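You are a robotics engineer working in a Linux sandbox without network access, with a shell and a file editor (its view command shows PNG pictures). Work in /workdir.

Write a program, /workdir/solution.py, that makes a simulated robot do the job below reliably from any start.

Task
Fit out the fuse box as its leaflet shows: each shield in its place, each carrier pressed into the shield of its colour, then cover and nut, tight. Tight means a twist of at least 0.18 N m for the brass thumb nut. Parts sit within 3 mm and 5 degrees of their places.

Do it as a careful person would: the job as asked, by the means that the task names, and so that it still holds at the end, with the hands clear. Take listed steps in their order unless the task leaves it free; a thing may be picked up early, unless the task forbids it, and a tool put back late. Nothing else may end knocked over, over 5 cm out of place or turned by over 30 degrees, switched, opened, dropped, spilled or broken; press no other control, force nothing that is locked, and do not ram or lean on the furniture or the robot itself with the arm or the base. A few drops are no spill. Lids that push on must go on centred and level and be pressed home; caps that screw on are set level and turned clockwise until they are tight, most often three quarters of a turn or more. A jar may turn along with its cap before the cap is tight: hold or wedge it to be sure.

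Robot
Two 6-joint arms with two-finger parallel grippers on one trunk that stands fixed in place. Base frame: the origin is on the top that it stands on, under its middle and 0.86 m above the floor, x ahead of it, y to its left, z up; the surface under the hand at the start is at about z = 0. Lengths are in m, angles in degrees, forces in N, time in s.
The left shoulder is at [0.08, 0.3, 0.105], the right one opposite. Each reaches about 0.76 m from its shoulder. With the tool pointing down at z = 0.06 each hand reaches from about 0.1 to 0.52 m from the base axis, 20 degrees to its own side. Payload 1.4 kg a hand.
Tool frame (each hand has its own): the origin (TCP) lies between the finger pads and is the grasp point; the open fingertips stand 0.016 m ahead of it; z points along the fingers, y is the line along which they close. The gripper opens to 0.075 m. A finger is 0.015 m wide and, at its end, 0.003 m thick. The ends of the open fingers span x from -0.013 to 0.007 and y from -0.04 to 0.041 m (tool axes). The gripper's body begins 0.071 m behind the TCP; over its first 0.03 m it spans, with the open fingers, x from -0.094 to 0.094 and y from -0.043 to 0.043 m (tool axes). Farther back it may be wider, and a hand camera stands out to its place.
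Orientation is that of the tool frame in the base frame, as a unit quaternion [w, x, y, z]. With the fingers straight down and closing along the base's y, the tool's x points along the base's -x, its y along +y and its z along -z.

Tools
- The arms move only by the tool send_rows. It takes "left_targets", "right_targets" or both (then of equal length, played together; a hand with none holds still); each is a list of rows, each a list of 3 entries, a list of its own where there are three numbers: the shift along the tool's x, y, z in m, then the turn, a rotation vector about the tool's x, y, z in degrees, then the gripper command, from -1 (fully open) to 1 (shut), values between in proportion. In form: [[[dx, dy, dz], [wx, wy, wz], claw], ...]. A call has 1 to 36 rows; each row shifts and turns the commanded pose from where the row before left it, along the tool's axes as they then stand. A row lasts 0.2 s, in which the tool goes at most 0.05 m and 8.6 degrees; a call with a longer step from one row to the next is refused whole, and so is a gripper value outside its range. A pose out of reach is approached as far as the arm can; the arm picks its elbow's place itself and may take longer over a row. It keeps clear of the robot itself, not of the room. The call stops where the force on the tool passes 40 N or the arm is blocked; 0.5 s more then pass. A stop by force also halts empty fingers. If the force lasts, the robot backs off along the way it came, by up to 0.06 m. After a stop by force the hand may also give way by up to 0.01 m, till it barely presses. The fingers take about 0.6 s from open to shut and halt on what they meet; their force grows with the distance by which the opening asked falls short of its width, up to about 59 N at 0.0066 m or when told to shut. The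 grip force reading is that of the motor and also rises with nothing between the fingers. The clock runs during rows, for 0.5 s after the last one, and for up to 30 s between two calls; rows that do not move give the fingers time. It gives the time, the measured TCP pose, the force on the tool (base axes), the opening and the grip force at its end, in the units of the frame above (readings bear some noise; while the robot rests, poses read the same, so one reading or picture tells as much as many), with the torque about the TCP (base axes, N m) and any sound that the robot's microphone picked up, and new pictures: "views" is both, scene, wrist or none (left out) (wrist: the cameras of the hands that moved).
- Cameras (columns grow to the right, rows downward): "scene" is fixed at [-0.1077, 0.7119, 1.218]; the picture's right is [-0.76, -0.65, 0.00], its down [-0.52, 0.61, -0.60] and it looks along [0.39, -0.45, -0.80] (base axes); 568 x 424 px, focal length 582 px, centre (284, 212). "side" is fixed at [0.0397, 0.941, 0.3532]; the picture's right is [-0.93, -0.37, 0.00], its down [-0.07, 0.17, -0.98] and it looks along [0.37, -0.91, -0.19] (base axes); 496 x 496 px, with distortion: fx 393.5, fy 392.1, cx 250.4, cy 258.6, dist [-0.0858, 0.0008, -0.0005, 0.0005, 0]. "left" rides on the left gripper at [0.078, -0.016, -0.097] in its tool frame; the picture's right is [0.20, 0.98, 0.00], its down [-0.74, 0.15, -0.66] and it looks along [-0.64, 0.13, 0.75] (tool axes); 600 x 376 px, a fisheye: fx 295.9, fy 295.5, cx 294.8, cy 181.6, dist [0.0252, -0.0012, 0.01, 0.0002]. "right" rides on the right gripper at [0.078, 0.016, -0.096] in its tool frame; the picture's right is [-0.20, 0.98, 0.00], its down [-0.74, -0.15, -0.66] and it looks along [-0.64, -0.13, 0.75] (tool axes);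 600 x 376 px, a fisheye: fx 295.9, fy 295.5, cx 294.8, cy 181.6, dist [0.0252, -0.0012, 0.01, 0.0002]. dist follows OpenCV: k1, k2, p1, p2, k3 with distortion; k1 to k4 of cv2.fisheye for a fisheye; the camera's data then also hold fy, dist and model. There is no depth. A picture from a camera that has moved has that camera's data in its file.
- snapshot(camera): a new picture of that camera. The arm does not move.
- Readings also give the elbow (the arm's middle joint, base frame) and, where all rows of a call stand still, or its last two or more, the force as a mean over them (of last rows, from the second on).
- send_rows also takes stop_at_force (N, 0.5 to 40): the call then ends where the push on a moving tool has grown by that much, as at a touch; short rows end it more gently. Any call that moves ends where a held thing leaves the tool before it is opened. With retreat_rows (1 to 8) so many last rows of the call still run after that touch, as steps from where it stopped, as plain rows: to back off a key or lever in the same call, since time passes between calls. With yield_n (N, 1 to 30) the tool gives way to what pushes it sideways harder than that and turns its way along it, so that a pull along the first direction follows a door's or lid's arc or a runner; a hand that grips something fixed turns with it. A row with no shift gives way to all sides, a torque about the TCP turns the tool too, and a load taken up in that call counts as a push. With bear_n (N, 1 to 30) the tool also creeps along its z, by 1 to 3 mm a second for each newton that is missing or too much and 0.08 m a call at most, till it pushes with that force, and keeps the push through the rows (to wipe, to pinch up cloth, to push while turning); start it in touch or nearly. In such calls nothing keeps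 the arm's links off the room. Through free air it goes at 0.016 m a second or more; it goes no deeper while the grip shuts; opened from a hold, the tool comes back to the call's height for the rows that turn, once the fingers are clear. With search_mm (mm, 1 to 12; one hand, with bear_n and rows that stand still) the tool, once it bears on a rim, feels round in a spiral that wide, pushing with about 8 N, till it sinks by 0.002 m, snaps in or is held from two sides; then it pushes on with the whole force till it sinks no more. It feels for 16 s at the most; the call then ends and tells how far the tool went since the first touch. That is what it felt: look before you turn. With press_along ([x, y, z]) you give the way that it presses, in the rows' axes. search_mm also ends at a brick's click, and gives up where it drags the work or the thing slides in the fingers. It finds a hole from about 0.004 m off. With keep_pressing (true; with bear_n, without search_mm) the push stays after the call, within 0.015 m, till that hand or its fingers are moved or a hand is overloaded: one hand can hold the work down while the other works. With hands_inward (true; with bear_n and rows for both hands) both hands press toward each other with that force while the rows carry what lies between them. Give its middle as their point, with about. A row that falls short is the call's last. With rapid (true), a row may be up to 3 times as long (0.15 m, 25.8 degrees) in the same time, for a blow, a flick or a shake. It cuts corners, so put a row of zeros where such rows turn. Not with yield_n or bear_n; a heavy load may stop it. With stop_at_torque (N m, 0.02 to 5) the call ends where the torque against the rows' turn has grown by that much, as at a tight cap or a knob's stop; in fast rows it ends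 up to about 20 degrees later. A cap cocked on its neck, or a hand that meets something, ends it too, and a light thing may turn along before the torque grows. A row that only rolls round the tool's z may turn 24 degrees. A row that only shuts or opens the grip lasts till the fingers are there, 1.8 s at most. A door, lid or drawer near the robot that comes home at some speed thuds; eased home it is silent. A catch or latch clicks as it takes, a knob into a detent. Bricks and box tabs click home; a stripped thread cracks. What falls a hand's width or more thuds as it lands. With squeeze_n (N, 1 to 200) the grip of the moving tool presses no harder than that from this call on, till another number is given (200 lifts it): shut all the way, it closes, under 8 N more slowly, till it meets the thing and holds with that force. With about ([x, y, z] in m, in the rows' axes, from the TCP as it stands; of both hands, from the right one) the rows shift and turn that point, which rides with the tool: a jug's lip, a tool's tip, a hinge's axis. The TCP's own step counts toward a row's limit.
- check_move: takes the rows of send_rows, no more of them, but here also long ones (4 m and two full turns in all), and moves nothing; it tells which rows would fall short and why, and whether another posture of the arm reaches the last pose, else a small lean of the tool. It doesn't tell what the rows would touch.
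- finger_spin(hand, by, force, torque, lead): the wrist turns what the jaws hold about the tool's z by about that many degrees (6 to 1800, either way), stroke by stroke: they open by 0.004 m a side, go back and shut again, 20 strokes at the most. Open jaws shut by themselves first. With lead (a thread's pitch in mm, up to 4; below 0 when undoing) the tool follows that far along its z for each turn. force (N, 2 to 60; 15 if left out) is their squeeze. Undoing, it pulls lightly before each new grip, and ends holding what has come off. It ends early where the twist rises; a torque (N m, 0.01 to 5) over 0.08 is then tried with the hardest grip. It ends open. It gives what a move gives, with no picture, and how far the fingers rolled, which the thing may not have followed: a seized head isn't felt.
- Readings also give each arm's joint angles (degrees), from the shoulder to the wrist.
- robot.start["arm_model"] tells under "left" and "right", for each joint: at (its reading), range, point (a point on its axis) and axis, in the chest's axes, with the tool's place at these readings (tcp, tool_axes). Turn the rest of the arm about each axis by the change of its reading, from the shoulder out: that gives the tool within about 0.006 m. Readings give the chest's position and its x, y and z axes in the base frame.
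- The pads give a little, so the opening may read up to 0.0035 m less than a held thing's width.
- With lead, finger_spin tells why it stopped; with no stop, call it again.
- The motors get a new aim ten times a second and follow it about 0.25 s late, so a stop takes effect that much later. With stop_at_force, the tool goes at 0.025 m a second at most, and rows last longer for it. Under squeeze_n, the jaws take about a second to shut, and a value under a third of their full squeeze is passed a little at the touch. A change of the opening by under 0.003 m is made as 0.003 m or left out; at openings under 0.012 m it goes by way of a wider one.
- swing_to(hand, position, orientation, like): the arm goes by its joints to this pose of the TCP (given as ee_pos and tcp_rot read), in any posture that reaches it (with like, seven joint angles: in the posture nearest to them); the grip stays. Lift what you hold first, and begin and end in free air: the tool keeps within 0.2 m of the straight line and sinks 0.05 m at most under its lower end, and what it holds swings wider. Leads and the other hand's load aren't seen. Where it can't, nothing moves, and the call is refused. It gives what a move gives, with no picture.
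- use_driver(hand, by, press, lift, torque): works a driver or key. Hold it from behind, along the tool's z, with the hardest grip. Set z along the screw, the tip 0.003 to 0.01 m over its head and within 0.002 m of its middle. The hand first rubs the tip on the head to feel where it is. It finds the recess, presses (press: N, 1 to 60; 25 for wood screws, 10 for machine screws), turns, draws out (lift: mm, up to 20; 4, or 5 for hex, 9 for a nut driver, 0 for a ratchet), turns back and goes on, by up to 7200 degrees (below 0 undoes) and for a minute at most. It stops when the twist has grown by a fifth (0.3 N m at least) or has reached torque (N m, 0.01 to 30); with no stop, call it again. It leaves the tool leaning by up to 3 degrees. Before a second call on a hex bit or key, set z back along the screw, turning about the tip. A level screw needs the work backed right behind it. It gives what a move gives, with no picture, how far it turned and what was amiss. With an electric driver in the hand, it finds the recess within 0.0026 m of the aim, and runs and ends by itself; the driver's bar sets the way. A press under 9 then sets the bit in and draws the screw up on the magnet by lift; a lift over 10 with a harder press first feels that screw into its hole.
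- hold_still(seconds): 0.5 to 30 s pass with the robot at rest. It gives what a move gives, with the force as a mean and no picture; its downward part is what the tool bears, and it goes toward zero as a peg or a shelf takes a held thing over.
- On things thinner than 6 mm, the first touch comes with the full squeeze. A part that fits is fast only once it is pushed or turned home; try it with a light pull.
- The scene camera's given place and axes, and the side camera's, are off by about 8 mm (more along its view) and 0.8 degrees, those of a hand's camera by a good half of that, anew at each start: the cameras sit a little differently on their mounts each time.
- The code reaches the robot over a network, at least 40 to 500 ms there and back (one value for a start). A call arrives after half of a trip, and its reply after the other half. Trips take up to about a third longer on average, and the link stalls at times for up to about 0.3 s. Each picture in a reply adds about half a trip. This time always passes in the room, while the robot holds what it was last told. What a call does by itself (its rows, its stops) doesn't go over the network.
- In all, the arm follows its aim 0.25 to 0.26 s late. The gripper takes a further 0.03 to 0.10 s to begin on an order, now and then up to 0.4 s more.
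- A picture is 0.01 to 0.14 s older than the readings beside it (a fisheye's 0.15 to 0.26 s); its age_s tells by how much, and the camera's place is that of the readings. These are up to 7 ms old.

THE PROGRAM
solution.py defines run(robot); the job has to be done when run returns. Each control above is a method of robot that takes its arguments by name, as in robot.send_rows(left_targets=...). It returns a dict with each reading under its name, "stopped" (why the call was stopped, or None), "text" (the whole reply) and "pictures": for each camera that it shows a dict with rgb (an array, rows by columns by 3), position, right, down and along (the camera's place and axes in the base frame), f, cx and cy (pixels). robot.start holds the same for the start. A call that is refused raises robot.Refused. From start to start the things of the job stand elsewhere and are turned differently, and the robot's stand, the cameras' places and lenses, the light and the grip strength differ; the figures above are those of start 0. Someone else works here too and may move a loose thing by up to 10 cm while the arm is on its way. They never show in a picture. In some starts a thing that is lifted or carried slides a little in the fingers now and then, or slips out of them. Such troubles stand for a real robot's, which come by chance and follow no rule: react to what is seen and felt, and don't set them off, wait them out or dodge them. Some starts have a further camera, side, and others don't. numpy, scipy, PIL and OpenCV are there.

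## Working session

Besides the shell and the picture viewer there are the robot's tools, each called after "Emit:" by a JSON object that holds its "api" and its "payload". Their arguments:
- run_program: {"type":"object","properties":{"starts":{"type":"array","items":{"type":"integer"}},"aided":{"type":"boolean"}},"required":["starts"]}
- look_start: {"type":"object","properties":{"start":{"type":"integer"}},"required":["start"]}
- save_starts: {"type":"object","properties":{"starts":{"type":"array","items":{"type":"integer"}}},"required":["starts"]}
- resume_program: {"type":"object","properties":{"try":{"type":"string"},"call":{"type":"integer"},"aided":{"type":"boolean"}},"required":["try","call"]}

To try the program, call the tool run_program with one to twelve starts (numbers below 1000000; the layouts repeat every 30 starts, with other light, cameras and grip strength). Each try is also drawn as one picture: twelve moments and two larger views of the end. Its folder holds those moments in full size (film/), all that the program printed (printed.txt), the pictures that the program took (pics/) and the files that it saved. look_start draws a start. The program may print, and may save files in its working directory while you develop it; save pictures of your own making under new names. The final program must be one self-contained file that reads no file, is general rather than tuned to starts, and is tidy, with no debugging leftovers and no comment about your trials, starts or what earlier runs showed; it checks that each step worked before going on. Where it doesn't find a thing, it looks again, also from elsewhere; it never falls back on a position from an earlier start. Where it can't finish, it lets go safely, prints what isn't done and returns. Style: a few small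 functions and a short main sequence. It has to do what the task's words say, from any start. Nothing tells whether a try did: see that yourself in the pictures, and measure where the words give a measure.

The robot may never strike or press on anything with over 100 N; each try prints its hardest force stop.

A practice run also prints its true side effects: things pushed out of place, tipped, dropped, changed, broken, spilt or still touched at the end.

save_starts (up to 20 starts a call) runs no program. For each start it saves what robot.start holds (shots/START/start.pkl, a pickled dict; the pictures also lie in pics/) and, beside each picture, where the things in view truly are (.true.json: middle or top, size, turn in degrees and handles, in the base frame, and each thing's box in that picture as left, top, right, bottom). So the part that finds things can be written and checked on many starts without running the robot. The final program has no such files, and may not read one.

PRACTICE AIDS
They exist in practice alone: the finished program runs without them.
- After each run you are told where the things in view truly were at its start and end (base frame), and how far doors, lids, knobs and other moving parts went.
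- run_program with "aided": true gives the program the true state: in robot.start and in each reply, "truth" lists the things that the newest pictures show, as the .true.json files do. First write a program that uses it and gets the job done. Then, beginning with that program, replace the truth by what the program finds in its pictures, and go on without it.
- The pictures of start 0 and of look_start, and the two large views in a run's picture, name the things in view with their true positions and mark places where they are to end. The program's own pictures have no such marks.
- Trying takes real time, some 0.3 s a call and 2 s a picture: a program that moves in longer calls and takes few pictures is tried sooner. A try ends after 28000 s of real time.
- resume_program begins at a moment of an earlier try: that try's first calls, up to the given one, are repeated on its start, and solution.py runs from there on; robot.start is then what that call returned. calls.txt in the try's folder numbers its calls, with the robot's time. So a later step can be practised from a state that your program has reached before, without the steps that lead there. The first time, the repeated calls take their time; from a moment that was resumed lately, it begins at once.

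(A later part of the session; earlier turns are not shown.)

Emit:
{"api": "run_program", "payload": {"starts": [227,228,229,230,231,232,233,234,235,236,237,238], "aided": true}}

```text
start 227: the program ran to its end; ended at 1163 s after 749 calls; force stops 0; side effects: none; picture: runs/034_start227/film.png
truly, at the start (base frame, m): fuse box base middle [0.259, 0.194, 0.044], turned -83.0 degrees; red fuse shield middle [0.28, -0.063, 0.01], turned -90.0 degrees; yellow fuse shield middle [0.208, -0.008, 0.01], turned -90.0 degrees; white fuse shield middle [0.352, -0.063, 0.01], turned -90.0 degrees; blue fuse shield middle [0.352, -0.008, 0.01], turned -90.0 degrees; red fuse shield middle [0.208, -0.063, 0.01], turned -90.0 degrees; white fuse shield middle [0.28, -0.008, 0.01], turned -90.0 degrees; fuse box cover middle [0.395, 0.185, 0.023], turned -90.0 degrees; red fuse carrier middle [0.309, -0.178, 0.029], turned -87.0 degrees; yellow fuse carrier middle [0.391, -0.229, 0.029], turned -87.0 degrees; white fuse carrier middle [0.232, -0.238, 0.029], turned -87.0 degrees; blue fuse carrier middle [0.229, -0.183, 0.029], turned -87.0 degrees; red fuse carrier middle [0.388, -0.174, 0.029], turned -87.0 degrees; white fuse carrier middle [0.312, -0.233, 0.029], turned -87.0 degrees; brass thumb nut middle [0.173, -0.213, 0.011], turned -87.0 degrees; carrier tray middle [0.285, -0.207, 0.013], turned -87.0 degrees
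truly, at the end (base frame, m): fuse box base middle [0.236, 0.18, 0.044], turned -86.0 degrees; red fuse shield middle [0.253, 0.121, 0.042], turned -86.0 degrees; yellow fuse shield middle [0.246, 0.24, 0.042], turned -86.0 degrees; white fuse shield middle [0.255, 0.089, 0.042], turned -86.0 degrees; blue fuse shield middle [0.251, 0.153, 0.042], turned -86.0 degrees; red fuse shield middle [0.243, 0.272, 0.042], turned -86.0 degrees; white fuse shield middle [0.248, 0.208, 0.042], turned -86.0 degrees; fuse box cover middle [0.25, 0.181, 0.059], turned -86.0 degrees; red fuse carrier middle [0.243, 0.272, 0.051], turned -86.0 degrees; yellow fuse carrier middle [0.246, 0.241, 0.051], turned -86.0 degrees; white fuse carrier middle [0.247, 0.209, 0.051], turned -86.0 degrees; blue fuse carrier middle [0.251, 0.153, 0.051], turned -86.0 degrees; red fuse carrier middle [0.253, 0.121, 0.051], turned -86.0 degrees; white fuse carrier middle [0.255, 0.089, 0.051], turned -86.0 degrees; brass thumb nut middle [0.25, 0.181, 0.088], turned -102.0 degrees; kitchen scale tare button middle [0.184, 0.385, 0.019], slid to -0.0 (shut 0.0, open 0.002)
truly, parts that move: kitchen scale tare button slides from 0 (shut) to 2 (open) mm: -0 at the start, -0 to -0 on the way, -0 at the end
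calls 750 cpu 93 real 3079

start 228: the program ran to its end; ended at 957 s after 651 calls; force stops 0; side effects: none; picture: runs/034_start228/film.png
truly, at the start (base frame, m): fuse box base middle [0.25, 0.191, 0.044], turned -81.0 degrees; red fuse shield middle [0.28, -0.063, 0.01], turned -90.0 degrees; yellow fuse shield middle [0.208, -0.008, 0.01], turned -90.0 degrees; white fuse shield middle [0.352, -0.063, 0.01], turned -90.0 degrees; blue fuse shield middle [0.352, -0.008, 0.01], turned -90.0 degrees; red fuse shield middle [0.208, -0.063, 0.01], turned -90.0 degrees; white fuse shield middle [0.28, -0.008, 0.01], turned -90.0 degrees; fuse box cover middle [0.399, 0.185, 0.023], turned -90.0 degrees; red fuse carrier middle [0.328, -0.18, 0.029], turned -93.0 degrees; yellow fuse carrier middle [0.405, -0.239, 0.029], turned -93.0 degrees; white fuse carrier middle [0.245, -0.231, 0.029], turned -93.0 degrees; blue fuse carrier middle [0.248, -0.176, 0.029], turned -93.0 degrees; red fuse carrier middle [0.408, -0.184, 0.029], turned -93.0 degrees; white fuse carrier middle [0.325, -0.235, 0.029], turned -93.0 degrees; brass thumb nut middle [0.19, -0.2, 0.011], turned -93.0 degrees; carrier tray middle [0.301, -0.206, 0.013], turned -93.0 degrees
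truly, at the end (base frame, m): fuse box base middle [0.25, 0.191, 0.044], turned -81.0 degrees; red fuse shield middle [0.273, 0.134, 0.042], turned -81.0 degrees; yellow fuse shield middle [0.254, 0.253, 0.042], turned -81.0 degrees; white fuse shield middle [0.278, 0.103, 0.042], turned -81.0 degrees; blue fuse shield middle [0.268, 0.166, 0.042], turned -81.0 degrees; red fuse shield middle [0.249, 0.284, 0.042], turned -81.0 degrees; white fuse shield middle [0.259, 0.221, 0.042], turned -81.0 degrees; fuse box cover middle [0.263, 0.194, 0.059], turned -81.0 degrees; red fuse carrier middle [0.249, 0.284, 0.051], turned -81.0 degrees; yellow fuse carrier middle [0.254, 0.253, 0.051], turned -81.0 degrees; white fuse carrier middle [0.259, 0.221, 0.051], turned -81.0 degrees; blue fuse carrier middle [0.268, 0.166, 0.051], turned -81.0 degrees; red fuse carrier middle [0.273, 0.134, 0.051], turned -81.0 degrees; white fuse carrier middle [0.278, 0.102, 0.051], turned -81.0 degrees; brass thumb nut middle [0.208, -0.004, 0.011], turned -91.0 degrees; kitchen scale tare button middle [0.184, 0.385, 0.019], slid to -0.0 (shut 0.0, open 0.002)
truly, parts that move: kitchen scale tare button slides from 0 (shut) to 2 (open) mm: -0 at the start, -0 to -0 on the way, -0 at the end; peg jaw turns from 0 (shut) to 17 (open) degrees: -0 at the start, -0 to -0 on the way, -0 at the end
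Stopped the nut would not go into its place
calls 652 cpu 89 real 2149

start 229: the program ran to its end; ended at 1098 s after 703 calls; force stops 0; side effects: none; picture: runs/034_start229/film.png
truly, at the start (base frame, m): fuse box base middle [0.199, 0.139, 0.044], turned -83.0 degrees; red fuse shield middle [0.28, -0.113, 0.01], turned -90.0 degrees; yellow fuse shield middle [0.208, -0.058, 0.01], turned -90.0 degrees; white fuse shield middle [0.352, -0.113, 0.01], turned -90.0 degrees; blue fuse shield middle [0.352, -0.058, 0.01], turned -90.0 degrees; red fuse shield middle [0.208, -0.113, 0.01], turned -90.0 degrees; white fuse shield middle [0.28, -0.058, 0.01], turned -90.0 degrees; fuse box cover middle [0.395, 0.135, 0.023], turned -90.0 degrees; red fuse carrier middle [0.29, -0.223, 0.029], turned -89.0 degrees; yellow fuse carrier middle [0.371, -0.276, 0.029], turned -89.0 degrees; white fuse carrier middle [0.211, -0.28, 0.029], turned -89.0 degrees; blue fuse carrier middle [0.21, -0.225, 0.029], turned -89.0 degrees; red fuse carrier middle [0.37, -0.221, 0.029], turned -89.0 degrees; white fuse carrier middle [0.291, -0.278, 0.029], turned -89.0 degrees; brass thumb nut middle [0.153, -0.254, 0.011], turned -89.0 degrees; nail brush middle [0.47, 0.41, 0.018], turned 100.0 degrees
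truly, at the end (base frame, m): fuse box base middle [0.198, 0.133, 0.044], turned -84.0 degrees; red fuse shield middle [0.218, 0.075, 0.042], turned -84.0 degrees; yellow fuse shield middle [0.205, 0.194, 0.042], turned -84.0 degrees; white fuse shield middle [0.221, 0.043, 0.042], turned -83.0 degrees; blue fuse shield middle [0.214, 0.107, 0.042], turned -84.0 degrees; red fuse shield middle [0.2, 0.226, 0.042], turned -83.0 degrees; white fuse shield middle [0.208, 0.163, 0.042], turned -84.0 degrees; fuse box cover middle [0.211, 0.134, 0.059], turned -84.0 degrees; red fuse carrier middle [0.2, 0.226, 0.051], turned -84.0 degrees; yellow fuse carrier middle [0.205, 0.195, 0.051], turned -84.0 degrees; white fuse carrier middle [0.207, 0.163, 0.051], turned -84.0 degrees; blue fuse carrier middle [0.214, 0.107, 0.051], turned -84.0 degrees; red fuse carrier middle [0.217, 0.075, 0.051], turned -84.0 degrees; white fuse carrier middle [0.222, 0.043, 0.051], turned -84.0 degrees; brass thumb nut middle [0.211, 0.135, 0.088], turned -95.0 degrees; kitchen scale middle [0.27, 0.39, 0.009], turned -90.0 degrees
truly, parts that move: peg jaw turns from 0 (shut) to 17 (open) degrees: -0 at the start, -0 to -0 on the way, -0 at the end; kitchen scale tare button slides from 0 (shut) to 2 (open) mm: -0 at the start, -0 to -0 on the way, -0 at the end
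calls 704 cpu 100 real 2764

start 230: the program ran to its end; ended at 1528 s after 834 calls; force stops 0; side effects: none; picture: runs/034_start230/film.png
truly, at the start (base frame, m): fuse box base middle [0.213, 0.189, 0.044], turned -94.0 degrees; red fuse shield middle [0.28, -0.063, 0.01], turned -90.0 degrees; yellow fuse shield middle [0.208, -0.008, 0.01], turned -90.0 degrees; white fuse shield middle [0.352, -0.063, 0.01], turned -90.0 degrees; blue fuse shield middle [0.352, -0.008, 0.01], turned -90.0 degrees; red fuse shield middle [0.208, -0.063, 0.01], turned -90.0 degrees; white fuse shield middle [0.28, -0.008, 0.01], turned -90.0 degrees; fuse box cover middle [0.413, 0.208, 0.023], turned -94.0 degrees; red fuse carrier middle [0.334, -0.17, 0.029], turned -89.0 degrees; yellow fuse carrier middle [0.416, -0.223, 0.029], turned -89.0 degrees; white fuse carrier middle [0.256, -0.227, 0.029], turned -89.0 degrees; blue fuse carrier middle [0.254, -0.172, 0.029], turned -89.0 degrees; red fuse carrier middle [0.414, -0.168, 0.029], turned -89.0 degrees; white fuse carrier middle [0.336, -0.225, 0.029], turned -89.0 degrees; brass thumb nut middle [0.198, -0.201, 0.011], turned -89.0 degrees; carrier tray middle [0.31, -0.198, 0.013], turned -89.0 degrees
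truly, at the end (base frame, m): fuse box base middle [0.226, 0.146, 0.044], turned -132.0 degrees; red fuse shield middle [0.196, 0.093, 0.042], turned -133.0 degrees; yellow fuse shield middle [0.277, 0.182, 0.042], turned -132.0 degrees; white fuse shield middle [0.174, 0.069, 0.042], turned -132.0 degrees; blue fuse shield middle [0.217, 0.117, 0.042], turned -132.0 degrees; red fuse shield middle [0.298, 0.205, 0.042], turned -133.0 degrees; white fuse shield middle [0.255, 0.158, 0.042], turned -132.0 degrees; fuse box cover middle [0.235, 0.137, 0.059], turned -132.0 degrees; red fuse carrier middle [0.299, 0.205, 0.051], turned -132.0 degrees; yellow fuse carrier middle [0.277, 0.182, 0.051], turned -132.0 degrees; white fuse carrier middle [0.255, 0.158, 0.051], turned -132.0 degrees; blue fuse carrier middle [0.217, 0.117, 0.051], turned -132.0 degrees; red fuse carrier middle [0.196, 0.093, 0.051], turned -132.0 degrees; white fuse carrier middle [0.174, 0.069, 0.051], turned -132.0 degrees; brass thumb nut middle [0.236, 0.137, 0.088], turned -144.0 degrees; kitchen scale tare button middle [0.184, 0.385, 0.019], slid to -0.0 (shut 0.0, open 0.002)
truly, parts that move: kitchen scale tare button slides from 0 (shut) to 2 (open) mm: -0 at the start, -0 to -0 on the way, -0 at the end
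calls 835 cpu 122 real 3305

start 231: the program ran to its end; ended at 1060 s after 713 calls; force stops 0; side effects: none; picture: runs/034_start231/film.png
truly, at the start (base frame, m): fuse box base middle [0.241, 0.192, 0.044], turned -100.0 degrees; red fuse shield middle [0.28, -0.063, 0.01], turned -90.0 degrees; yellow fuse shield middle [0.208, -0.008, 0.01], turned -90.0 degrees; white fuse shield middle [0.352, -0.063, 0.01], turned -90.0 degrees; blue fuse shield middle [0.352, -0.008, 0.01], turned -90.0 degrees; red fuse shield middle [0.208, -0.063, 0.01], turned -90.0 degrees; white fuse shield middle [0.28, -0.008, 0.01], turned -90.0 degrees; fuse box cover middle [0.412, 0.201, 0.023], turned -98.0 degrees; red fuse carrier middle [0.332, -0.178, 0.029], turned -87.0 degrees; yellow fuse carrier middle [0.415, -0.228, 0.029], turned -87.0 degrees; white fuse carrier middle [0.255, -0.237, 0.029], turned -87.0 degrees; blue fuse carrier middle [0.252, -0.182, 0.029], turned -87.0 degrees; red fuse carrier middle [0.412, -0.173, 0.029], turned -87.0 degrees; white fuse carrier middle [0.335, -0.233, 0.029], turned -87.0 degrees; brass thumb nut middle [0.196, -0.213, 0.011], turned -87.0 degrees; carrier tray middle [0.308, -0.206, 0.013], turned -87.0 degrees
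truly, at the end (base frame, m): fuse box base middle [0.236, 0.189, 0.044], turned -101.0 degrees; red fuse shield middle [0.239, 0.128, 0.042], turned -101.0 degrees; yellow fuse shield middle [0.261, 0.245, 0.042], turned -101.0 degrees; white fuse shield middle [0.233, 0.096, 0.042], turned -100.0 degrees; blue fuse shield middle [0.245, 0.159, 0.042], turned -101.0 degrees; red fuse shield middle [0.266, 0.277, 0.042], turned -101.0 degrees; white fuse shield middle [0.254, 0.214, 0.042], turned -101.0 degrees; fuse box cover middle [0.25, 0.186, 0.059], turned -101.0 degrees; red fuse carrier middle [0.267, 0.277, 0.051], turned -101.0 degrees; yellow fuse carrier middle [0.261, 0.245, 0.051], turned -101.0 degrees; blue fuse carrier middle [0.245, 0.159, 0.051], turned -101.0 degrees; red fuse carrier middle [0.238, 0.128, 0.051], turned -101.0 degrees; white fuse carrier middle [0.232, 0.096, 0.051], turned -101.0 degrees; brass thumb nut middle [0.25, 0.186, 0.088], turned -113.0 degrees; kitchen scale tare button middle [0.184, 0.385, 0.019], slid to -0.0 (shut 0.0, open 0.002); kitchen scale middle [0.27, 0.44, 0.009], turned -90.0 degrees
truly, parts that move: kitchen scale tare button slides from 0 (shut) to 2 (open) mm: -0 at the start, -0 to -0 on the way, -0 at the end
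calls 714 cpu 87 real 2615

start 232: the program ran to its end; ended at 826 s after 508 calls; force stops 0; side effects: none; picture: runs/034_start232/film.png
truly, at the start (base frame, m): fuse box base middle [0.246, 0.143, 0.044], turned -94.0 degrees; red fuse shield middle [0.33, -0.113, 0.01], turned -90.0 degrees; yellow fuse shield middle [0.258, -0.058, 0.01], turned -90.0 degrees; white fuse shield middle [0.402, -0.113, 0.01], turned -90.0 degrees; blue fuse shield middle [0.402, -0.058, 0.01], turned -90.0 degrees; red fuse shield middle [0.258, -0.113, 0.01], turned -90.0 degrees; white fuse shield middle [0.33, -0.058, 0.01], turned -90.0 degrees; fuse box cover middle [0.468, 0.137, 0.023], turned -97.0 degrees; red fuse carrier middle [0.347, -0.228, 0.029], turned -94.0 degrees; yellow fuse carrier middle [0.424, -0.288, 0.029], turned -94.0 degrees; white fuse carrier middle [0.264, -0.278, 0.029], turned -94.0 degrees; blue fuse carrier middle [0.267, -0.223, 0.029], turned -94.0 degrees; red fuse carrier middle [0.427, -0.233, 0.029], turned -94.0 degrees; white fuse carrier middle [0.344, -0.283, 0.029], turned -94.0 degrees; brass thumb nut middle [0.209, -0.247, 0.011], turned -94.0 degrees; carrier tray middle [0.321, -0.254, 0.013], turned -94.0 degrees
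truly, at the end (base frame, m): fuse box base middle [0.245, 0.143, 0.044], turned -94.0 degrees; red fuse shield middle [0.255, 0.082, 0.042], turned -94.0 degrees; yellow fuse shield middle [0.264, 0.202, 0.042], turned -94.0 degrees; white fuse shield middle [0.252, 0.05, 0.042], turned -95.0 degrees; blue fuse shield middle [0.257, 0.114, 0.042], turned -94.0 degrees; red fuse shield middle [0.265, 0.234, 0.042], turned -94.0 degrees; white fuse shield middle [0.261, 0.17, 0.042], turned -94.0 degrees; fuse box cover middle [0.499, 0.128, 0.023], turned -88.0 degrees; red fuse carrier middle [0.266, 0.234, 0.051], turned -94.0 degrees; yellow fuse carrier middle [0.263, 0.202, 0.051], turned 86.0 degrees; white fuse carrier middle [0.261, 0.17, 0.051], turned -94.0 degrees; blue fuse carrier middle [0.257, 0.114, 0.051], turned -94.0 degrees; red fuse carrier middle [0.255, 0.082, 0.051], turned -94.0 degrees; white fuse carrier middle [0.252, 0.05, 0.051], turned -94.0 degrees; brass thumb nut middle [0.209, -0.247, 0.011], turned -94.0 degrees; kitchen scale tare button middle [0.234, 0.335, 0.019], slid to -0.0 (shut 0.0, open 0.002)
truly, parts that move: kitchen scale tare button slides from 0 (shut) to 2 (open) mm: -0 at the start, -0 to -0 on the way, -0 at the end
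Stopped the left hand finds no way to [501. 136.  77.]
calls 509 cpu 99 real 1710

start 233: the program ran to its end; ended at 1020 s after 703 calls; force stops 0; side effects: none; picture: runs/034_start233/film.png
truly, at the start (base frame, m): fuse box base middle [0.223, 0.192, 0.044], turned -96.0 degrees; red fuse shield middle [0.28, -0.063, 0.01], turned -90.0 degrees; yellow fuse shield middle [0.208, -0.008, 0.01], turned -90.0 degrees; white fuse shield middle [0.352, -0.063, 0.01], turned -90.0 degrees; blue fuse shield middle [0.352, -0.008, 0.01], turned -90.0 degrees; red fuse shield middle [0.208, -0.063, 0.01], turned -90.0 degrees; white fuse shield middle [0.28, -0.008, 0.01], turned -90.0 degrees; fuse box cover middle [0.416, 0.223, 0.023], turned -85.0 degrees; red fuse carrier middle [0.282, -0.178, 0.029], turned -90.0 degrees; yellow fuse carrier middle [0.362, -0.233, 0.029], turned -90.0 degrees; white fuse carrier middle [0.202, -0.232, 0.029], turned -90.0 degrees; blue fuse carrier middle [0.202, -0.177, 0.029], turned -90.0 degrees; red fuse carrier middle [0.362, -0.178, 0.029], turned -90.0 degrees; white fuse carrier middle [0.282, -0.233, 0.029], turned -90.0 degrees; brass thumb nut middle [0.145, -0.205, 0.011], turned -90.0 degrees; peg jaw middle [0.512, -0.204, 0.009], turned to -0.0 degrees (shut 0.0, open 17.0)
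truly, at the end (base frame, m): fuse box base middle [0.242, 0.201, 0.044], turned -103.0 degrees; red fuse shield middle [0.242, 0.14, 0.042], turned -103.0 degrees; yellow fuse shield middle [0.268, 0.257, 0.042], turned -103.0 degrees; white fuse shield middle [0.235, 0.109, 0.042], turned -103.0 degrees; blue fuse shield middle [0.249, 0.171, 0.042], turned -103.0 degrees; red fuse shield middle [0.276, 0.288, 0.042], turned -103.0 degrees; white fuse shield middle [0.262, 0.225, 0.042], turned -103.0 degrees; fuse box cover middle [0.255, 0.199, 0.059], turned -103.0 degrees; red fuse carrier middle [0.275, 0.288, 0.051], turned -103.0 degrees; yellow fuse carrier middle [0.268, 0.257, 0.051], turned -103.0 degrees; red fuse carrier middle [0.242, 0.14, 0.051], turned -103.0 degrees; white fuse carrier middle [0.234, 0.109, 0.051], turned -103.0 degrees; brass thumb nut middle [0.255, 0.198, 0.088], turned -116.0 degrees; kitchen scale tare button middle [0.184, 0.385, 0.019], slid to -0.0 (shut 0.0, open 0.002); kitchen scale middle [0.27, 0.44, 0.009], turned -90.0 degrees; carrier tray middle [0.257, -0.205, 0.013], turned -90.0 degrees
truly, parts that move: peg jaw turns from 0 (shut) to 17 (open) degrees: -0 at the start, -0 to -0 on the way, -0 at the end; kitchen scale tare button slides from 0 (shut) to 2 (open) mm: -0 at the start, -0 to -0 on the way, -0 at the end
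calls 704 cpu 91 real 2637

start 234: the program ran to its end; ended at 1022 s after 672 calls; force stops 0; side effects: none; picture: runs/034_start234/film.png
truly, at the start (base frame, m): fuse box base middle [0.302, 0.192, 0.044], turned -89.0 degrees; red fuse shield middle [0.33, -0.063, 0.01], turned -90.0 degrees; yellow fuse shield middle [0.258, -0.008, 0.01], turned -90.0 degrees; white fuse shield middle [0.402, -0.063, 0.01], turned -90.0 degrees; blue fuse shield middle [0.402, -0.008, 0.01], turned -90.0 degrees; red fuse shield middle [0.258, -0.063, 0.01], turned -90.0 degrees; white fuse shield middle [0.33, -0.008, 0.01], turned -90.0 degrees; fuse box cover middle [0.469, 0.21, 0.023], turned -84.0 degrees; red fuse carrier middle [0.356, -0.179, 0.029], turned -94.0 degrees; yellow fuse carrier middle [0.432, -0.24, 0.029], turned -94.0 degrees; white fuse carrier middle [0.273, -0.229, 0.029], turned -94.0 degrees; blue fuse carrier middle [0.276, -0.174, 0.029], turned -94.0 degrees; red fuse carrier middle [0.436, -0.185, 0.029], turned -94.0 degrees; white fuse carrier middle [0.352, -0.234, 0.029], turned -94.0 degrees; brass thumb nut middle [0.218, -0.197, 0.011], turned -94.0 degrees; carrier tray middle [0.329, -0.205, 0.013], turned -94.0 degrees
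truly, at the end (base frame, m): fuse box base middle [0.3, 0.191, 0.044], turned -89.0 degrees; red fuse shield middle [0.315, 0.131, 0.042], turned -89.0 degrees; yellow fuse shield middle [0.312, 0.251, 0.042], turned -89.0 degrees; white fuse shield middle [0.316, 0.099, 0.042], turned -88.0 degrees; blue fuse shield middle [0.314, 0.163, 0.042], turned -88.0 degrees; red fuse shield middle [0.311, 0.283, 0.042], turned -89.0 degrees; white fuse shield middle [0.313, 0.219, 0.042], turned -89.0 degrees; fuse box cover middle [0.314, 0.192, 0.059], turned -89.0 degrees; red fuse carrier middle [0.311, 0.283, 0.051], turned -89.0 degrees; yellow fuse carrier middle [0.312, 0.251, 0.051], turned -89.0 degrees; white fuse carrier middle [0.313, 0.219, 0.051], turned -89.0 degrees; blue fuse carrier middle [0.314, 0.163, 0.051], turned -89.0 degrees; red fuse carrier middle [0.315, 0.131, 0.051], turned -89.0 degrees; white fuse carrier middle [0.316, 0.099, 0.051], turned -89.0 degrees; brass thumb nut middle [0.313, 0.191, 0.088], turned -104.0 degrees; kitchen scale tare button middle [0.234, 0.385, 0.019], slid to -0.0 (shut 0.0, open 0.002)
truly, parts that move: kitchen scale tare button slides from 0 (shut) to 2 (open) mm: -0 at the start, -0 to -0 on the way, -0 at the end
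calls 673 cpu 91 real 2643

start 235: the program ran to its end; ended at 1087 s after 681 calls; force stops 0; side effects: none; picture: runs/034_start235/film.png
truly, at the start (base frame, m): fuse box base middle [0.218, 0.191, 0.044], turned -83.0 degrees; red fuse shield middle [0.28, -0.063, 0.01], turned -90.0 degrees; yellow fuse shield middle [0.208, -0.008, 0.01], turned -90.0 degrees; white fuse shield middle [0.352, -0.063, 0.01], turned -90.0 degrees; blue fuse shield middle [0.352, -0.008, 0.01], turned -90.0 degrees; red fuse shield middle [0.208, -0.063, 0.01], turned -90.0 degrees; white fuse shield middle [0.28, -0.008, 0.01], turned -90.0 degrees; fuse box cover middle [0.413, 0.204, 0.023], turned -92.0 degrees; red fuse carrier middle [0.325, -0.171, 0.029], turned -91.0 degrees; yellow fuse carrier middle [0.404, -0.228, 0.029], turned -91.0 degrees; white fuse carrier middle [0.244, -0.224, 0.029], turned -91.0 degrees; blue fuse carrier middle [0.245, -0.169, 0.029], turned -91.0 degrees; red fuse carrier middle [0.405, -0.173, 0.029], turned -91.0 degrees; white fuse carrier middle [0.324, -0.226, 0.029], turned -91.0 degrees; brass thumb nut middle [0.187, -0.196, 0.011], turned -91.0 degrees; carrier tray middle [0.299, -0.198, 0.013], turned -91.0 degrees
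truly, at the end (base frame, m): fuse box base middle [0.213, 0.195, 0.044], turned -68.0 degrees; red fuse shield middle [0.248, 0.144, 0.042], turned -68.0 degrees; yellow fuse shield middle [0.203, 0.256, 0.042], turned -69.0 degrees; white fuse shield middle [0.26, 0.115, 0.042], turned -68.0 degrees; blue fuse shield middle [0.236, 0.174, 0.042], turned -68.0 degrees; red fuse shield middle [0.191, 0.286, 0.042], turned -68.0 degrees; white fuse shield middle [0.215, 0.226, 0.042], turned -68.0 degrees; fuse box cover middle [0.226, 0.199, 0.059], turned -68.0 degrees; yellow fuse carrier middle [0.203, 0.256, 0.051], turned -68.0 degrees; white fuse carrier middle [0.214, 0.226, 0.051], turned -68.0 degrees; blue fuse carrier middle [0.236, 0.174, 0.051], turned -68.0 degrees; red fuse carrier middle [0.248, 0.145, 0.051], turned -68.0 degrees; white fuse carrier middle [0.259, 0.115, 0.051], turned -68.0 degrees; brass thumb nut middle [0.225, 0.2, 0.088], turned -85.0 degrees; kitchen scale tare button middle [0.184, 0.385, 0.019], slid to -0.0 (shut 0.0, open 0.002); kitchen scale middle [0.27, 0.44, 0.009], turned -90.0 degrees
truly, parts that move: kitchen scale tare button slides from 0 (shut) to 2 (open) mm: -0 at the start, -0 to -0 on the way, -0 at the end
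calls 682 cpu 106 real 2717

start 236: the program ran to its end; ended at 1101 s after 696 calls; force stops 0; side effects: none; picture: runs/034_start236/film.png
truly, at the start (base frame, m): fuse box base middle [0.25, 0.19, 0.044], turned -87.0 degrees; red fuse shield middle [0.28, -0.063, 0.01], turned -90.0 degrees; yellow fuse shield middle [0.208, -0.008, 0.01], turned -90.0 degrees; white fuse shield middle [0.352, -0.063, 0.01], turned -90.0 degrees; blue fuse shield middle [0.352, -0.008, 0.01], turned -90.0 degrees; red fuse shield middle [0.208, -0.063, 0.01], turned -90.0 degrees; white fuse shield middle [0.28, -0.008, 0.01], turned -90.0 degrees; fuse box cover middle [0.395, 0.185, 0.023], turned -90.0 degrees; red fuse carrier middle [0.299, -0.18, 0.029], turned -90.0 degrees; yellow fuse carrier middle [0.38, -0.235, 0.029], turned -90.0 degrees; white fuse carrier middle [0.22, -0.236, 0.029], turned -90.0 degrees; blue fuse carrier middle [0.219, -0.181, 0.029], turned -90.0 degrees; red fuse carrier middle [0.379, -0.18, 0.029], turned -90.0 degrees; white fuse carrier middle [0.3, -0.235, 0.029], turned -90.0 degrees; brass thumb nut middle [0.163, -0.208, 0.011], turned -90.0 degrees; carrier tray middle [0.275, -0.208, 0.013], turned -90.0 degrees
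truly, at the end (base frame, m): fuse box base middle [0.19, 0.19, 0.044], turned -90.0 degrees; red fuse shield middle [0.204, 0.13, 0.042], turned -90.0 degrees; yellow fuse shield middle [0.202, 0.251, 0.042], turned -89.0 degrees; white fuse shield middle [0.203, 0.098, 0.042], turned -90.0 degrees; blue fuse shield middle [0.203, 0.162, 0.042], turned -90.0 degrees; red fuse shield middle [0.202, 0.283, 0.042], turned -89.0 degrees; white fuse shield middle [0.203, 0.219, 0.042], turned -89.0 degrees; fuse box cover middle [0.203, 0.192, 0.059], turned -90.0 degrees; red fuse carrier middle [0.203, 0.282, 0.051], turned -90.0 degrees; yellow fuse carrier middle [0.202, 0.25, 0.051], turned -90.0 degrees; white fuse carrier middle [0.203, 0.218, 0.051], turned -90.0 degrees; blue fuse carrier middle [0.203, 0.162, 0.051], turned -90.0 degrees; red fuse carrier middle [0.204, 0.13, 0.051], turned -90.0 degrees; white fuse carrier middle [0.203, 0.098, 0.051], turned -90.0 degrees; brass thumb nut middle [0.203, 0.19, 0.088], turned -53.0 degrees; kitchen scale tare button middle [0.184, 0.385, 0.019], slid to -0.0 (shut 0.0, open 0.002)
truly, parts that move: kitchen scale tare button slides from 0 (shut) to 2 (open) mm: -0 at the start, -0 to -0 on the way, -0 at the end
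calls 697 cpu 125 real 2715

start 237: the program ran to its end; ended at 1215 s after 687 calls; force stops 0; side effects: none; picture: runs/034_start237/film.png
truly, at the start (base frame, m): fuse box base middle [0.266, 0.193, 0.044], turned -91.0 degrees; red fuse shield middle [0.28, -0.063, 0.01], turned -90.0 degrees; yellow fuse shield middle [0.208, -0.008, 0.01], turned -90.0 degrees; white fuse shield middle [0.352, -0.063, 0.01], turned -90.0 degrees; blue fuse shield middle [0.352, -0.008, 0.01], turned -90.0 degrees; red fuse shield middle [0.208, -0.063, 0.01], turned -90.0 degrees; white fuse shield middle [0.28, -0.008, 0.01], turned -90.0 degrees; fuse box cover middle [0.412, 0.187, 0.023], turned -95.0 degrees; red fuse carrier middle [0.312, -0.177, 0.029], turned -87.0 degrees; yellow fuse carrier middle [0.395, -0.227, 0.029], turned -87.0 degrees; white fuse carrier middle [0.235, -0.236, 0.029], turned -87.0 degrees; blue fuse carrier middle [0.232, -0.182, 0.029], turned -87.0 degrees; red fuse carrier middle [0.392, -0.172, 0.029], turned -87.0 degrees; white fuse carrier middle [0.315, -0.232, 0.029], turned -87.0 degrees; brass thumb nut middle [0.177, -0.212, 0.011], turned -87.0 degrees; carrier tray middle [0.289, -0.206, 0.013], turned -87.0 degrees
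truly, at the end (base frame, m): fuse box base middle [0.266, 0.191, 0.044], turned -92.0 degrees; red fuse shield middle [0.278, 0.131, 0.042], turned -92.0 degrees; yellow fuse shield middle [0.283, 0.251, 0.042], turned -92.0 degrees; white fuse shield middle [0.277, 0.099, 0.042], turned -92.0 degrees; blue fuse shield middle [0.279, 0.163, 0.042], turned -92.0 degrees; red fuse shield middle [0.283, 0.283, 0.042], turned -92.0 degrees; white fuse shield middle [0.281, 0.219, 0.042], turned -92.0 degrees; fuse box cover middle [0.28, 0.19, 0.059], turned -92.0 degrees; red fuse carrier middle [0.283, 0.283, 0.051], turned -92.0 degrees; yellow fuse carrier middle [0.282, 0.251, 0.051], turned -92.0 degrees; white fuse carrier middle [0.281, 0.219, 0.051], turned -92.0 degrees; blue fuse carrier middle [0.279, 0.163, 0.051], turned -92.0 degrees; red fuse carrier middle [0.278, 0.131, 0.051], turned -92.0 degrees; white fuse carrier middle [0.276, 0.099, 0.051], turned -92.0 degrees; brass thumb nut middle [0.28, 0.191, 0.088], turned -99.0 degrees; kitchen scale tare button middle [0.184, 0.385, 0.019], slid to -0.0 (shut 0.0, open 0.002)
truly, parts that move: kitchen scale tare button slides from 0 (shut) to 2 (open) mm: -0 at the start, -0 to -0 on the way, -0 at the end
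calls 688 cpu 93 real 2990

start 238: the program ran to its end; ended at 1122 s after 669 calls; force stops 0; side effects: none; picture: runs/034_start238/film.png
truly, at the start (base frame, m): fuse box base middle [0.218, 0.193, 0.044], turned -97.0 degrees; red fuse shield middle [0.28, -0.063, 0.01], turned -90.0 degrees; yellow fuse shield middle [0.208, -0.008, 0.01], turned -90.0 degrees; white fuse shield middle [0.352, -0.063, 0.01], turned -90.0 degrees; blue fuse shield middle [0.352, -0.008, 0.01], turned -90.0 degrees; red fuse shield middle [0.208, -0.063, 0.01], turned -90.0 degrees; white fuse shield middle [0.28, -0.008, 0.01], turned -90.0 degrees; fuse box cover middle [0.412, 0.204, 0.023], turned -86.0 degrees; red fuse carrier middle [0.306, -0.171, 0.029], turned -92.0 degrees; yellow fuse carrier middle [0.384, -0.229, 0.029], turned -92.0 degrees; white fuse carrier middle [0.224, -0.224, 0.029], turned -92.0 degrees; blue fuse carrier middle [0.226, -0.169, 0.029], turned -92.0 degrees; red fuse carrier middle [0.386, -0.174, 0.029], turned -92.0 degrees; white fuse carrier middle [0.304, -0.226, 0.029], turned -92.0 degrees; brass thumb nut middle [0.168, -0.195, 0.011], turned -92.0 degrees; carrier tray middle [0.28, -0.198, 0.013], turned -92.0 degrees
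truly, at the end (base frame, m): fuse box base middle [0.216, 0.191, 0.044], turned -97.0 degrees; red fuse shield middle [0.222, 0.13, 0.042], turned -97.0 degrees; yellow fuse shield middle [0.237, 0.249, 0.042], turned -97.0 degrees; white fuse shield middle [0.218, 0.099, 0.042], turned -97.0 degrees; blue fuse shield middle [0.226, 0.162, 0.042], turned -97.0 degrees; red fuse shield middle [0.241, 0.281, 0.042], turned -97.0 degrees; white fuse shield middle [0.233, 0.218, 0.042], turned -98.0 degrees; fuse box cover middle [0.229, 0.189, 0.059], turned -97.0 degrees; red fuse carrier middle [0.241, 0.281, 0.051], turned -97.0 degrees; yellow fuse carrier middle [0.237, 0.249, 0.051], turned -97.0 degrees; white fuse carrier middle [0.233, 0.218, 0.051], turned -97.0 degrees; blue fuse carrier middle [0.226, 0.162, 0.051], turned -97.0 degrees; red fuse carrier middle [0.221, 0.13, 0.051], turned -97.0 degrees; white fuse carrier middle [0.218, 0.099, 0.051], turned -97.0 degrees; brass thumb nut middle [0.229, 0.19, 0.088], turned -147.0 degrees; kitchen scale tare button middle [0.184, 0.385, 0.019], slid to -0.0 (shut 0.0, open 0.002)
truly, parts that move: kitchen scale tare button slides from 0 (shut) to 2 (open) mm: -0 at the start, -0 to -0 on the way, -0 at the end
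calls 670 cpu 91 real 2813
```

```bash
cd /workdir/runs; for s in 227 228 229 230 231 232 233 234 235 236 237 238; do echo == $s; grep -E 'DROP|AMISS|RESULT failed|STOPPED.*(force|block|reach)' 034_start$s/notes.txt | grep -v 'push on' | cut -c1-170; done
```

```text
== 227
[220] AMISS the white carrier is caught on an edge
[231] STOPPED left stopped in row 17 (left hand): the force on the tool changed by as much as was asked; the commanded  43.2 [ 0.5 -2.1 15.3]
[254] AMISS the yellow carrier is caught on an edge
[289] STOPPED left stopped in row 17 (left hand): the force on the tool changed by as much as was asked; the commanded  43.2 [ 0.3 -1.6 16.8]
[337] STOPPED left stopped in row 16 (left hand): the force on the tool changed by as much as was asked; the commanded  43.0 [-1.1 -3.6 14.4]
[360] AMISS the red carrier is caught on an edge
[395] STOPPED left stopped in row 19 (left hand): the force on the tool changed by as much as was asked; the commanded  43.2 [ 0.2 -2.8 15.9]
[443] STOPPED left stopped in row 18 (left hand): the force on the tool changed by as much as was asked; the commanded  43.2 [-1.6 -1.9 14.7]
[466] AMISS the white carrier is caught on an edge
[490] STOPPED left stopped in row 22 (left hand): the force on the tool changed by as much as was asked; the commanded  43.0 [-1.8 -1.5 12.4]
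[518] DROP cover left [286.8 200.9  89.4]
[577] DROP nut left [290.5 200.8 126.5]
[578] AMISS the nut is no longer in the left hand
[710] AMISS the fingers did not close well on the nut
== 228
[221] STOPPED left stopped in row 18 (left hand): the force on the tool changed by as much as was asked; the commanded  43.2 [-0.8 -1.7 16.1]
[269] STOPPED left stopped in row 17 (left hand): the force on the tool changed by as much as was asked; the commanded  43.2 [-0.8 -3.3 16. ]
[317] STOPPED left stopped in row 16 (left hand): the force on the tool changed by as much as was asked; the commanded  43.2 [-0.3 -3.5 16.1]
[340] AMISS the red carrier is caught on an edge
[350] AMISS the red carrier is caught on an edge
[385] STOPPED left stopped in row 19 (left hand): the force on the tool changed by as much as was asked; the commanded  42.9 [ 0.5 -1.7 14.7]
[433] STOPPED left stopped in row 18 (left hand): the force on the tool changed by as much as was asked; the commanded  43.2 [-1.  -1.5 13.8]
[470] STOPPED left stopped in row 19 (left hand): the force on the tool changed by as much as was asked; the commanded  43.2 [-1.1  0.9  6.2]
[534] DROP nut right [ 199.8 -201.1  119.2]
[535] AMISS the nut is no longer in the right hand
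[582] AMISS the thread has not taken the nut
[596] AMISS the thread has not taken the nut
[610] AMISS the thread has not taken the nut
[624] AMISS the thread has not taken the nut
[638] AMISS the thread has not taken the nut
[638] RESULT failed nut the nut would not go into its place
== 229
[59] AMISS the yellow shield is not where it should be
[237] STOPPED left stopped in row 17 (left hand): the force on the tool changed by as much as was asked; the commanded  43.2 [ 1.5 -2.8 16.6]
[285] STOPPED left stopped in row 17 (left hand): the force on the tool changed by as much as was asked; the commanded  43.0 [-0.6 -2.  16.5]
[333] STOPPED left stopped in row 16 (left hand): the force on the tool changed by as much as was asked; the commanded  43.2 [ 0.4 -2.2 15.7]
[381] STOPPED left stopped in row 19 (left hand): the force on the tool changed by as much as was asked; the commanded  43.2 [ 1.  -2.1 14.3]
[429] STOPPED left stopped in row 16 (left hand): the force on the tool changed by as much as was asked; the commanded  43.0 [-1.3 -0.6  6.7]
[466] STOPPED left stopped in row 18 (left hand): the force on the tool changed by as much as was asked; the commanded  43.2 [0.1 0.2 6.4]
[513] AMISS the cover is caught on an edge
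== 230
[131] AMISS the red shield is not where it should be
[217] AMISS the white carrier is caught on an edge
[251] STOPPED left stopped in row 17 (left hand): the force on the tool changed by as much as was asked; the commanded  43.2 [-0.5 -3.  15.6]
[299] STOPPED left stopped in row 17 (left hand): the force on the tool changed by as much as was asked; the commanded  43.0 [ 0.4 -2.4 17. ]
[347] STOPPED left stopped in row 16 (left hand): the force on the tool changed by as much as was asked; the commanded  43.0 [ 0.1 -2.5 16.2]
[395] STOPPED left stopped in row 18 (left hand): the force on the tool changed by as much as was asked; the commanded  43.0 [ 0.3 -1.7 15.8]
[443] STOPPED left stopped in row 18 (left hand): the force on the tool changed by as much as was asked; the commanded  43.1 [ 0.8 -1.4 17. ]
[480] STOPPED left stopped in row 17 (left hand): the force on the tool changed by as much as was asked; the commanded  43.1 [-0.3  1.3  7.8]
[527] AMISS the nut is no longer in the right hand
[541] DROP nut right [209.1  -9.2 120.9]
[542] AMISS the nut is no longer in the right hand
[634] AMISS the nut is not where it should be
[662] AMISS the nut is not where it should be
[738] AMISS the nut is not where it should be
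[747] STOPPED left out of reach 75.0 [ 0.   0.1 -0.5]
[747] AMISS the left arm was stopped on its way
== 231
[231] STOPPED left stopped in row 19 (left hand): the force on the tool changed by as much as was asked; the commanded  43.1 [-1.5 -3.1 16.8]
[279] STOPPED left stopped in row 17 (left hand): the force on the tool changed by as much as was asked; the commanded  43.0 [-1.3 -1.5 17.3]
[327] STOPPED left stopped in row 16 (left hand): the force on the tool changed by as much as was asked; the commanded  43.0 [-0.3 -3.5 17.4]
[350] AMISS the red carrier is caught on an edge
[385] STOPPED left stopped in row 18 (left hand): the force on the tool changed by as much as was asked; the commanded  43.0 [-0.9 -1.5 15.9]
[433] STOPPED left stopped in row 17 (left hand): the force on the tool changed by as much as was asked; the commanded  43.1 [-0.5 -1.4 16.7]
[470] STOPPED left stopped in row 17 (left hand): the force on the tool changed by as much as was asked; the commanded  43.1 [-1.1  0.   6.3]
[487] DROP cover left [404.9 203.7 138.1]
[488] AMISS the cover is no longer in the left hand
[569] AMISS the thread has not taken the nut
[583] AMISS the thread has not taken the nut
[597] AMISS the thread has not taken the nut
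== 232
[244] STOPPED left stopped in row 18 (left hand): the force on the tool changed by as much as was asked; the commanded  43.2 [-1.  -1.6 14.5]
[304] STOPPED left stopped in row 18 (left hand): the force on the tool changed by as much as was asked; the commanded  43.0 [-0.3 -2.3 15.8]
[352] STOPPED left stopped in row 17 (left hand): the force on the tool changed by as much as was asked; the commanded  43.0 [ 0.7 -2.9 16.1]
[400] STOPPED left stopped in row 20 (left hand): the force on the tool changed by as much as was asked; the commanded  43.2 [-0.5 -2.  14.4]
[448] STOPPED left stopped in row 19 (left hand): the force on the tool changed by as much as was asked; the commanded  43.2 [-0.3 -2.2 16.1]
[485] STOPPED left stopped in row 19 (left hand): the force on the tool changed by as much as was asked; the commanded  43.2 [-0.8  1.8  5.4]
[502] DROP cover left [399.4 145.8 144.9]
[503] AMISS the cover is no longer in the left hand
[507] RESULT failed cover the left hand finds no way to [501. 136.  77.]
== 233
[221] STOPPED left stopped in row 17 (left hand): the force on the tool changed by as much as was asked; the commanded  43.1 [-0.8 -2.1 16.6]
[269] STOPPED left stopped in row 17 (left hand): the force on the tool changed by as much as was asked; the commanded  43.1 [-0.2 -3.2 17.2]
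[317] STOPPED left stopped in row 16 (left hand): the force on the tool changed by as much as was asked; the commanded  43.1 [-1.1 -1.1 16.7]
[365] STOPPED left stopped in row 17 (left hand): the force on the tool changed by as much as was asked; the commanded  43.1 [ 0.6 -2.3 15.6]
[388] AMISS the blue carrier is caught on an edge
[423] STOPPED left stopped in row 18 (left hand): the force on the tool changed by as much as was asked; the commanded  43.1 [ 1.  -2.  15.9]
[460] STOPPED left stopped in row 19 (left hand): the force on the tool changed by as much as was asked; the commanded  43.4 [-0.2  0.2 10.3]
[467] STOPPED left stopped in row 21 (left hand): the force on the tool changed by as much as was asked; the commanded  0.0 [-1.8  0.   7.3]
[517] DROP nut right [218.2 -11.2 116.4]
[518] AMISS the nut is no longer in the right hand
[544] AMISS the thread has not taken the nut
[660] AMISS the nut is not where it should be
== 234
[226] STOPPED left stopped in row 19 (left hand): the force on the tool changed by as much as was asked; the commanded  43.1 [ 0.9 -2.1 16.2]
[274] STOPPED left stopped in row 19 (left hand): the force on the tool changed by as much as was asked; the commanded  43.1 [-0.8 -2.1 16.4]
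[322] STOPPED left stopped in row 18 (left hand): the force on the tool changed by as much as was asked; the commanded  43.0 [-0.1 -2.3 16.9]
[370] STOPPED left stopped in row 21 (left hand): the force on the tool changed by as much as was asked; the commanded  43.1 [ 0.3 -2.6 15.8]
[417] AMISS the blue carrier is caught on an edge
[428] STOPPED left stopped in row 19 (left hand): the force on the tool changed by as much as was asked; the commanded  43.0 [-1.2 -1.  14.1]
[465] STOPPED left stopped in row 19 (left hand): the force on the tool changed by as much as was asked; the commanded  43.3 [ 0.  -3.4 10. ]
[488] DROP cover left [304.6 196.6 117.5]
[489] AMISS the cover is no longer in the left hand
== 235
[163] AMISS the fingers did not close well on the white shield
[241] STOPPED left stopped in row 16 (left hand): the force on the tool changed by as much as was asked; the commanded  43.2 [ 1.1 -2.8 18.7]
[289] STOPPED left stopped in row 17 (left hand): the force on the tool changed by as much as was asked; the commanded  43.2 [ 0.5 -1.8 16.7]
[337] STOPPED left stopped in row 16 (left hand): the force on the tool changed by as much as was asked; the commanded  42.9 [ 0.4 -3.  15.7]
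[385] STOPPED left stopped in row 18 (left hand): the force on the tool changed by as much as was asked; the commanded  42.9 [ 0.9 -1.9 16.5]
[433] STOPPED left stopped in row 17 (left hand): the force on the tool changed by as much as was asked; the commanded  42.9 [ 1.  -1.7 16.3]
[470] STOPPED left stopped in row 17 (left hand): the force on the tool changed by as much as was asked; the commanded  43.2 [ 0.6 -0.6  7.3]
[523] DROP nut right [202.1  -2.1  35.2]
[553] AMISS the nut is no longer in the left hand
== 236
[221] STOPPED left stopped in row 17 (left hand): the force on the tool changed by as much as was asked; the commanded  43.1 [-1.5 -3.1 16.4]
[269] STOPPED left stopped in row 16 (left hand): the force on the tool changed by as much as was asked; the commanded  43.1 [ 0.6 -3.1 15.2]
[317] STOPPED left stopped in row 14 (left hand): the force on the tool changed by as much as was asked; the commanded  43.1 [ 1.2 -0.8 13.6]
[347] AMISS the red carrier is not where it should be
[375] STOPPED left stopped in row 18 (left hand): the force on the tool changed by as much as was asked; the commanded  43.1 [-0.5 -1.6 16.1]
[405] AMISS the blue carrier is not where it should be
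[433] STOPPED left stopped in row 16 (left hand): the force on the tool changed by as much as was asked; the commanded  43.1 [ 0.2 -1.1 16. ]
[470] STOPPED left stopped in row 18 (left hand): the force on the tool changed by as much as was asked; the commanded  43.1 [-0.8 -0.3  7.1]
[494] DROP cover left [206.2 193.1 108.4]
[495] AMISS the cover is no longer in the left hand
[571] DROP nut left [205.9 192.2 110.1]
[572] AMISS the nut is no longer in the left hand
== 237
[197] AMISS the white carrier is caught on an edge
[207] AMISS the white carrier is caught on an edge
[241] STOPPED left stopped in row 17 (left hand): the force on the tool changed by as much as was asked; the commanded  43.5 [-0.6 -2.3 16.9]
[289] STOPPED left stopped in row 19 (left hand): the force on the tool changed by as much as was asked; the commanded  43.0 [-0.3 -2.5 16.9]
[337] STOPPED left stopped in row 17 (left hand): the force on the tool changed by as much as was asked; the commanded  43.0 [-0.7 -2.6 15.8]
[385] STOPPED left stopped in row 20 (left hand): the force on the tool changed by as much as was asked; the commanded  43.0 [ 0.3 -2.3 14.7]
[433] STOPPED left stopped in row 18 (left hand): the force on the tool changed by as much as was asked; the commanded  43.0 [-0.9 -1.2 15.8]
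[470] STOPPED left stopped in row 18 (left hand): the force on the tool changed by as much as was asked; the commanded  43.2 [-0.6 -0.3  5.5]
[487] DROP cover left [279.8 197.7 131.4]
[488] AMISS the cover is no longer in the left hand
[568] DROP nut left [280.5 195.9 106.8]
[570] AMISS the thread has not taken the nut
== 238
[221] STOPPED left stopped in row 17 (left hand): the force on the tool changed by as much as was asked; the commanded  43.0 [-0.3 -2.5 16.7]
[269] STOPPED left stopped in row 16 (left hand): the force on the tool changed by as much as was asked; the commanded  43.0 [-0.7 -1.2 17.3]
[316] AMISS the red carrier is caught on an edge
[327] STOPPED left stopped in row 16 (left hand): the force on the tool changed by as much as was asked; the commanded  43.0 [-0.8 -2.6 17.2]
[375] STOPPED left stopped in row 18 (left hand): the force on the tool changed by as much as was asked; the commanded  43.0 [-0.1 -2.5 16.2]
[423] STOPPED left stopped in row 18 (left hand): the force on the tool changed by as much as was asked; the commanded  43.3 [ 0.4 -0.9 16.6]
[460] STOPPED left stopped in row 18 (left hand): the force on the tool changed by as much as was asked; the commanded  43.0 [ 1.5 -1.9  9.1]
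[542] AMISS the thread has not taken the nut
[556] AMISS the thread has not taken the nut
```

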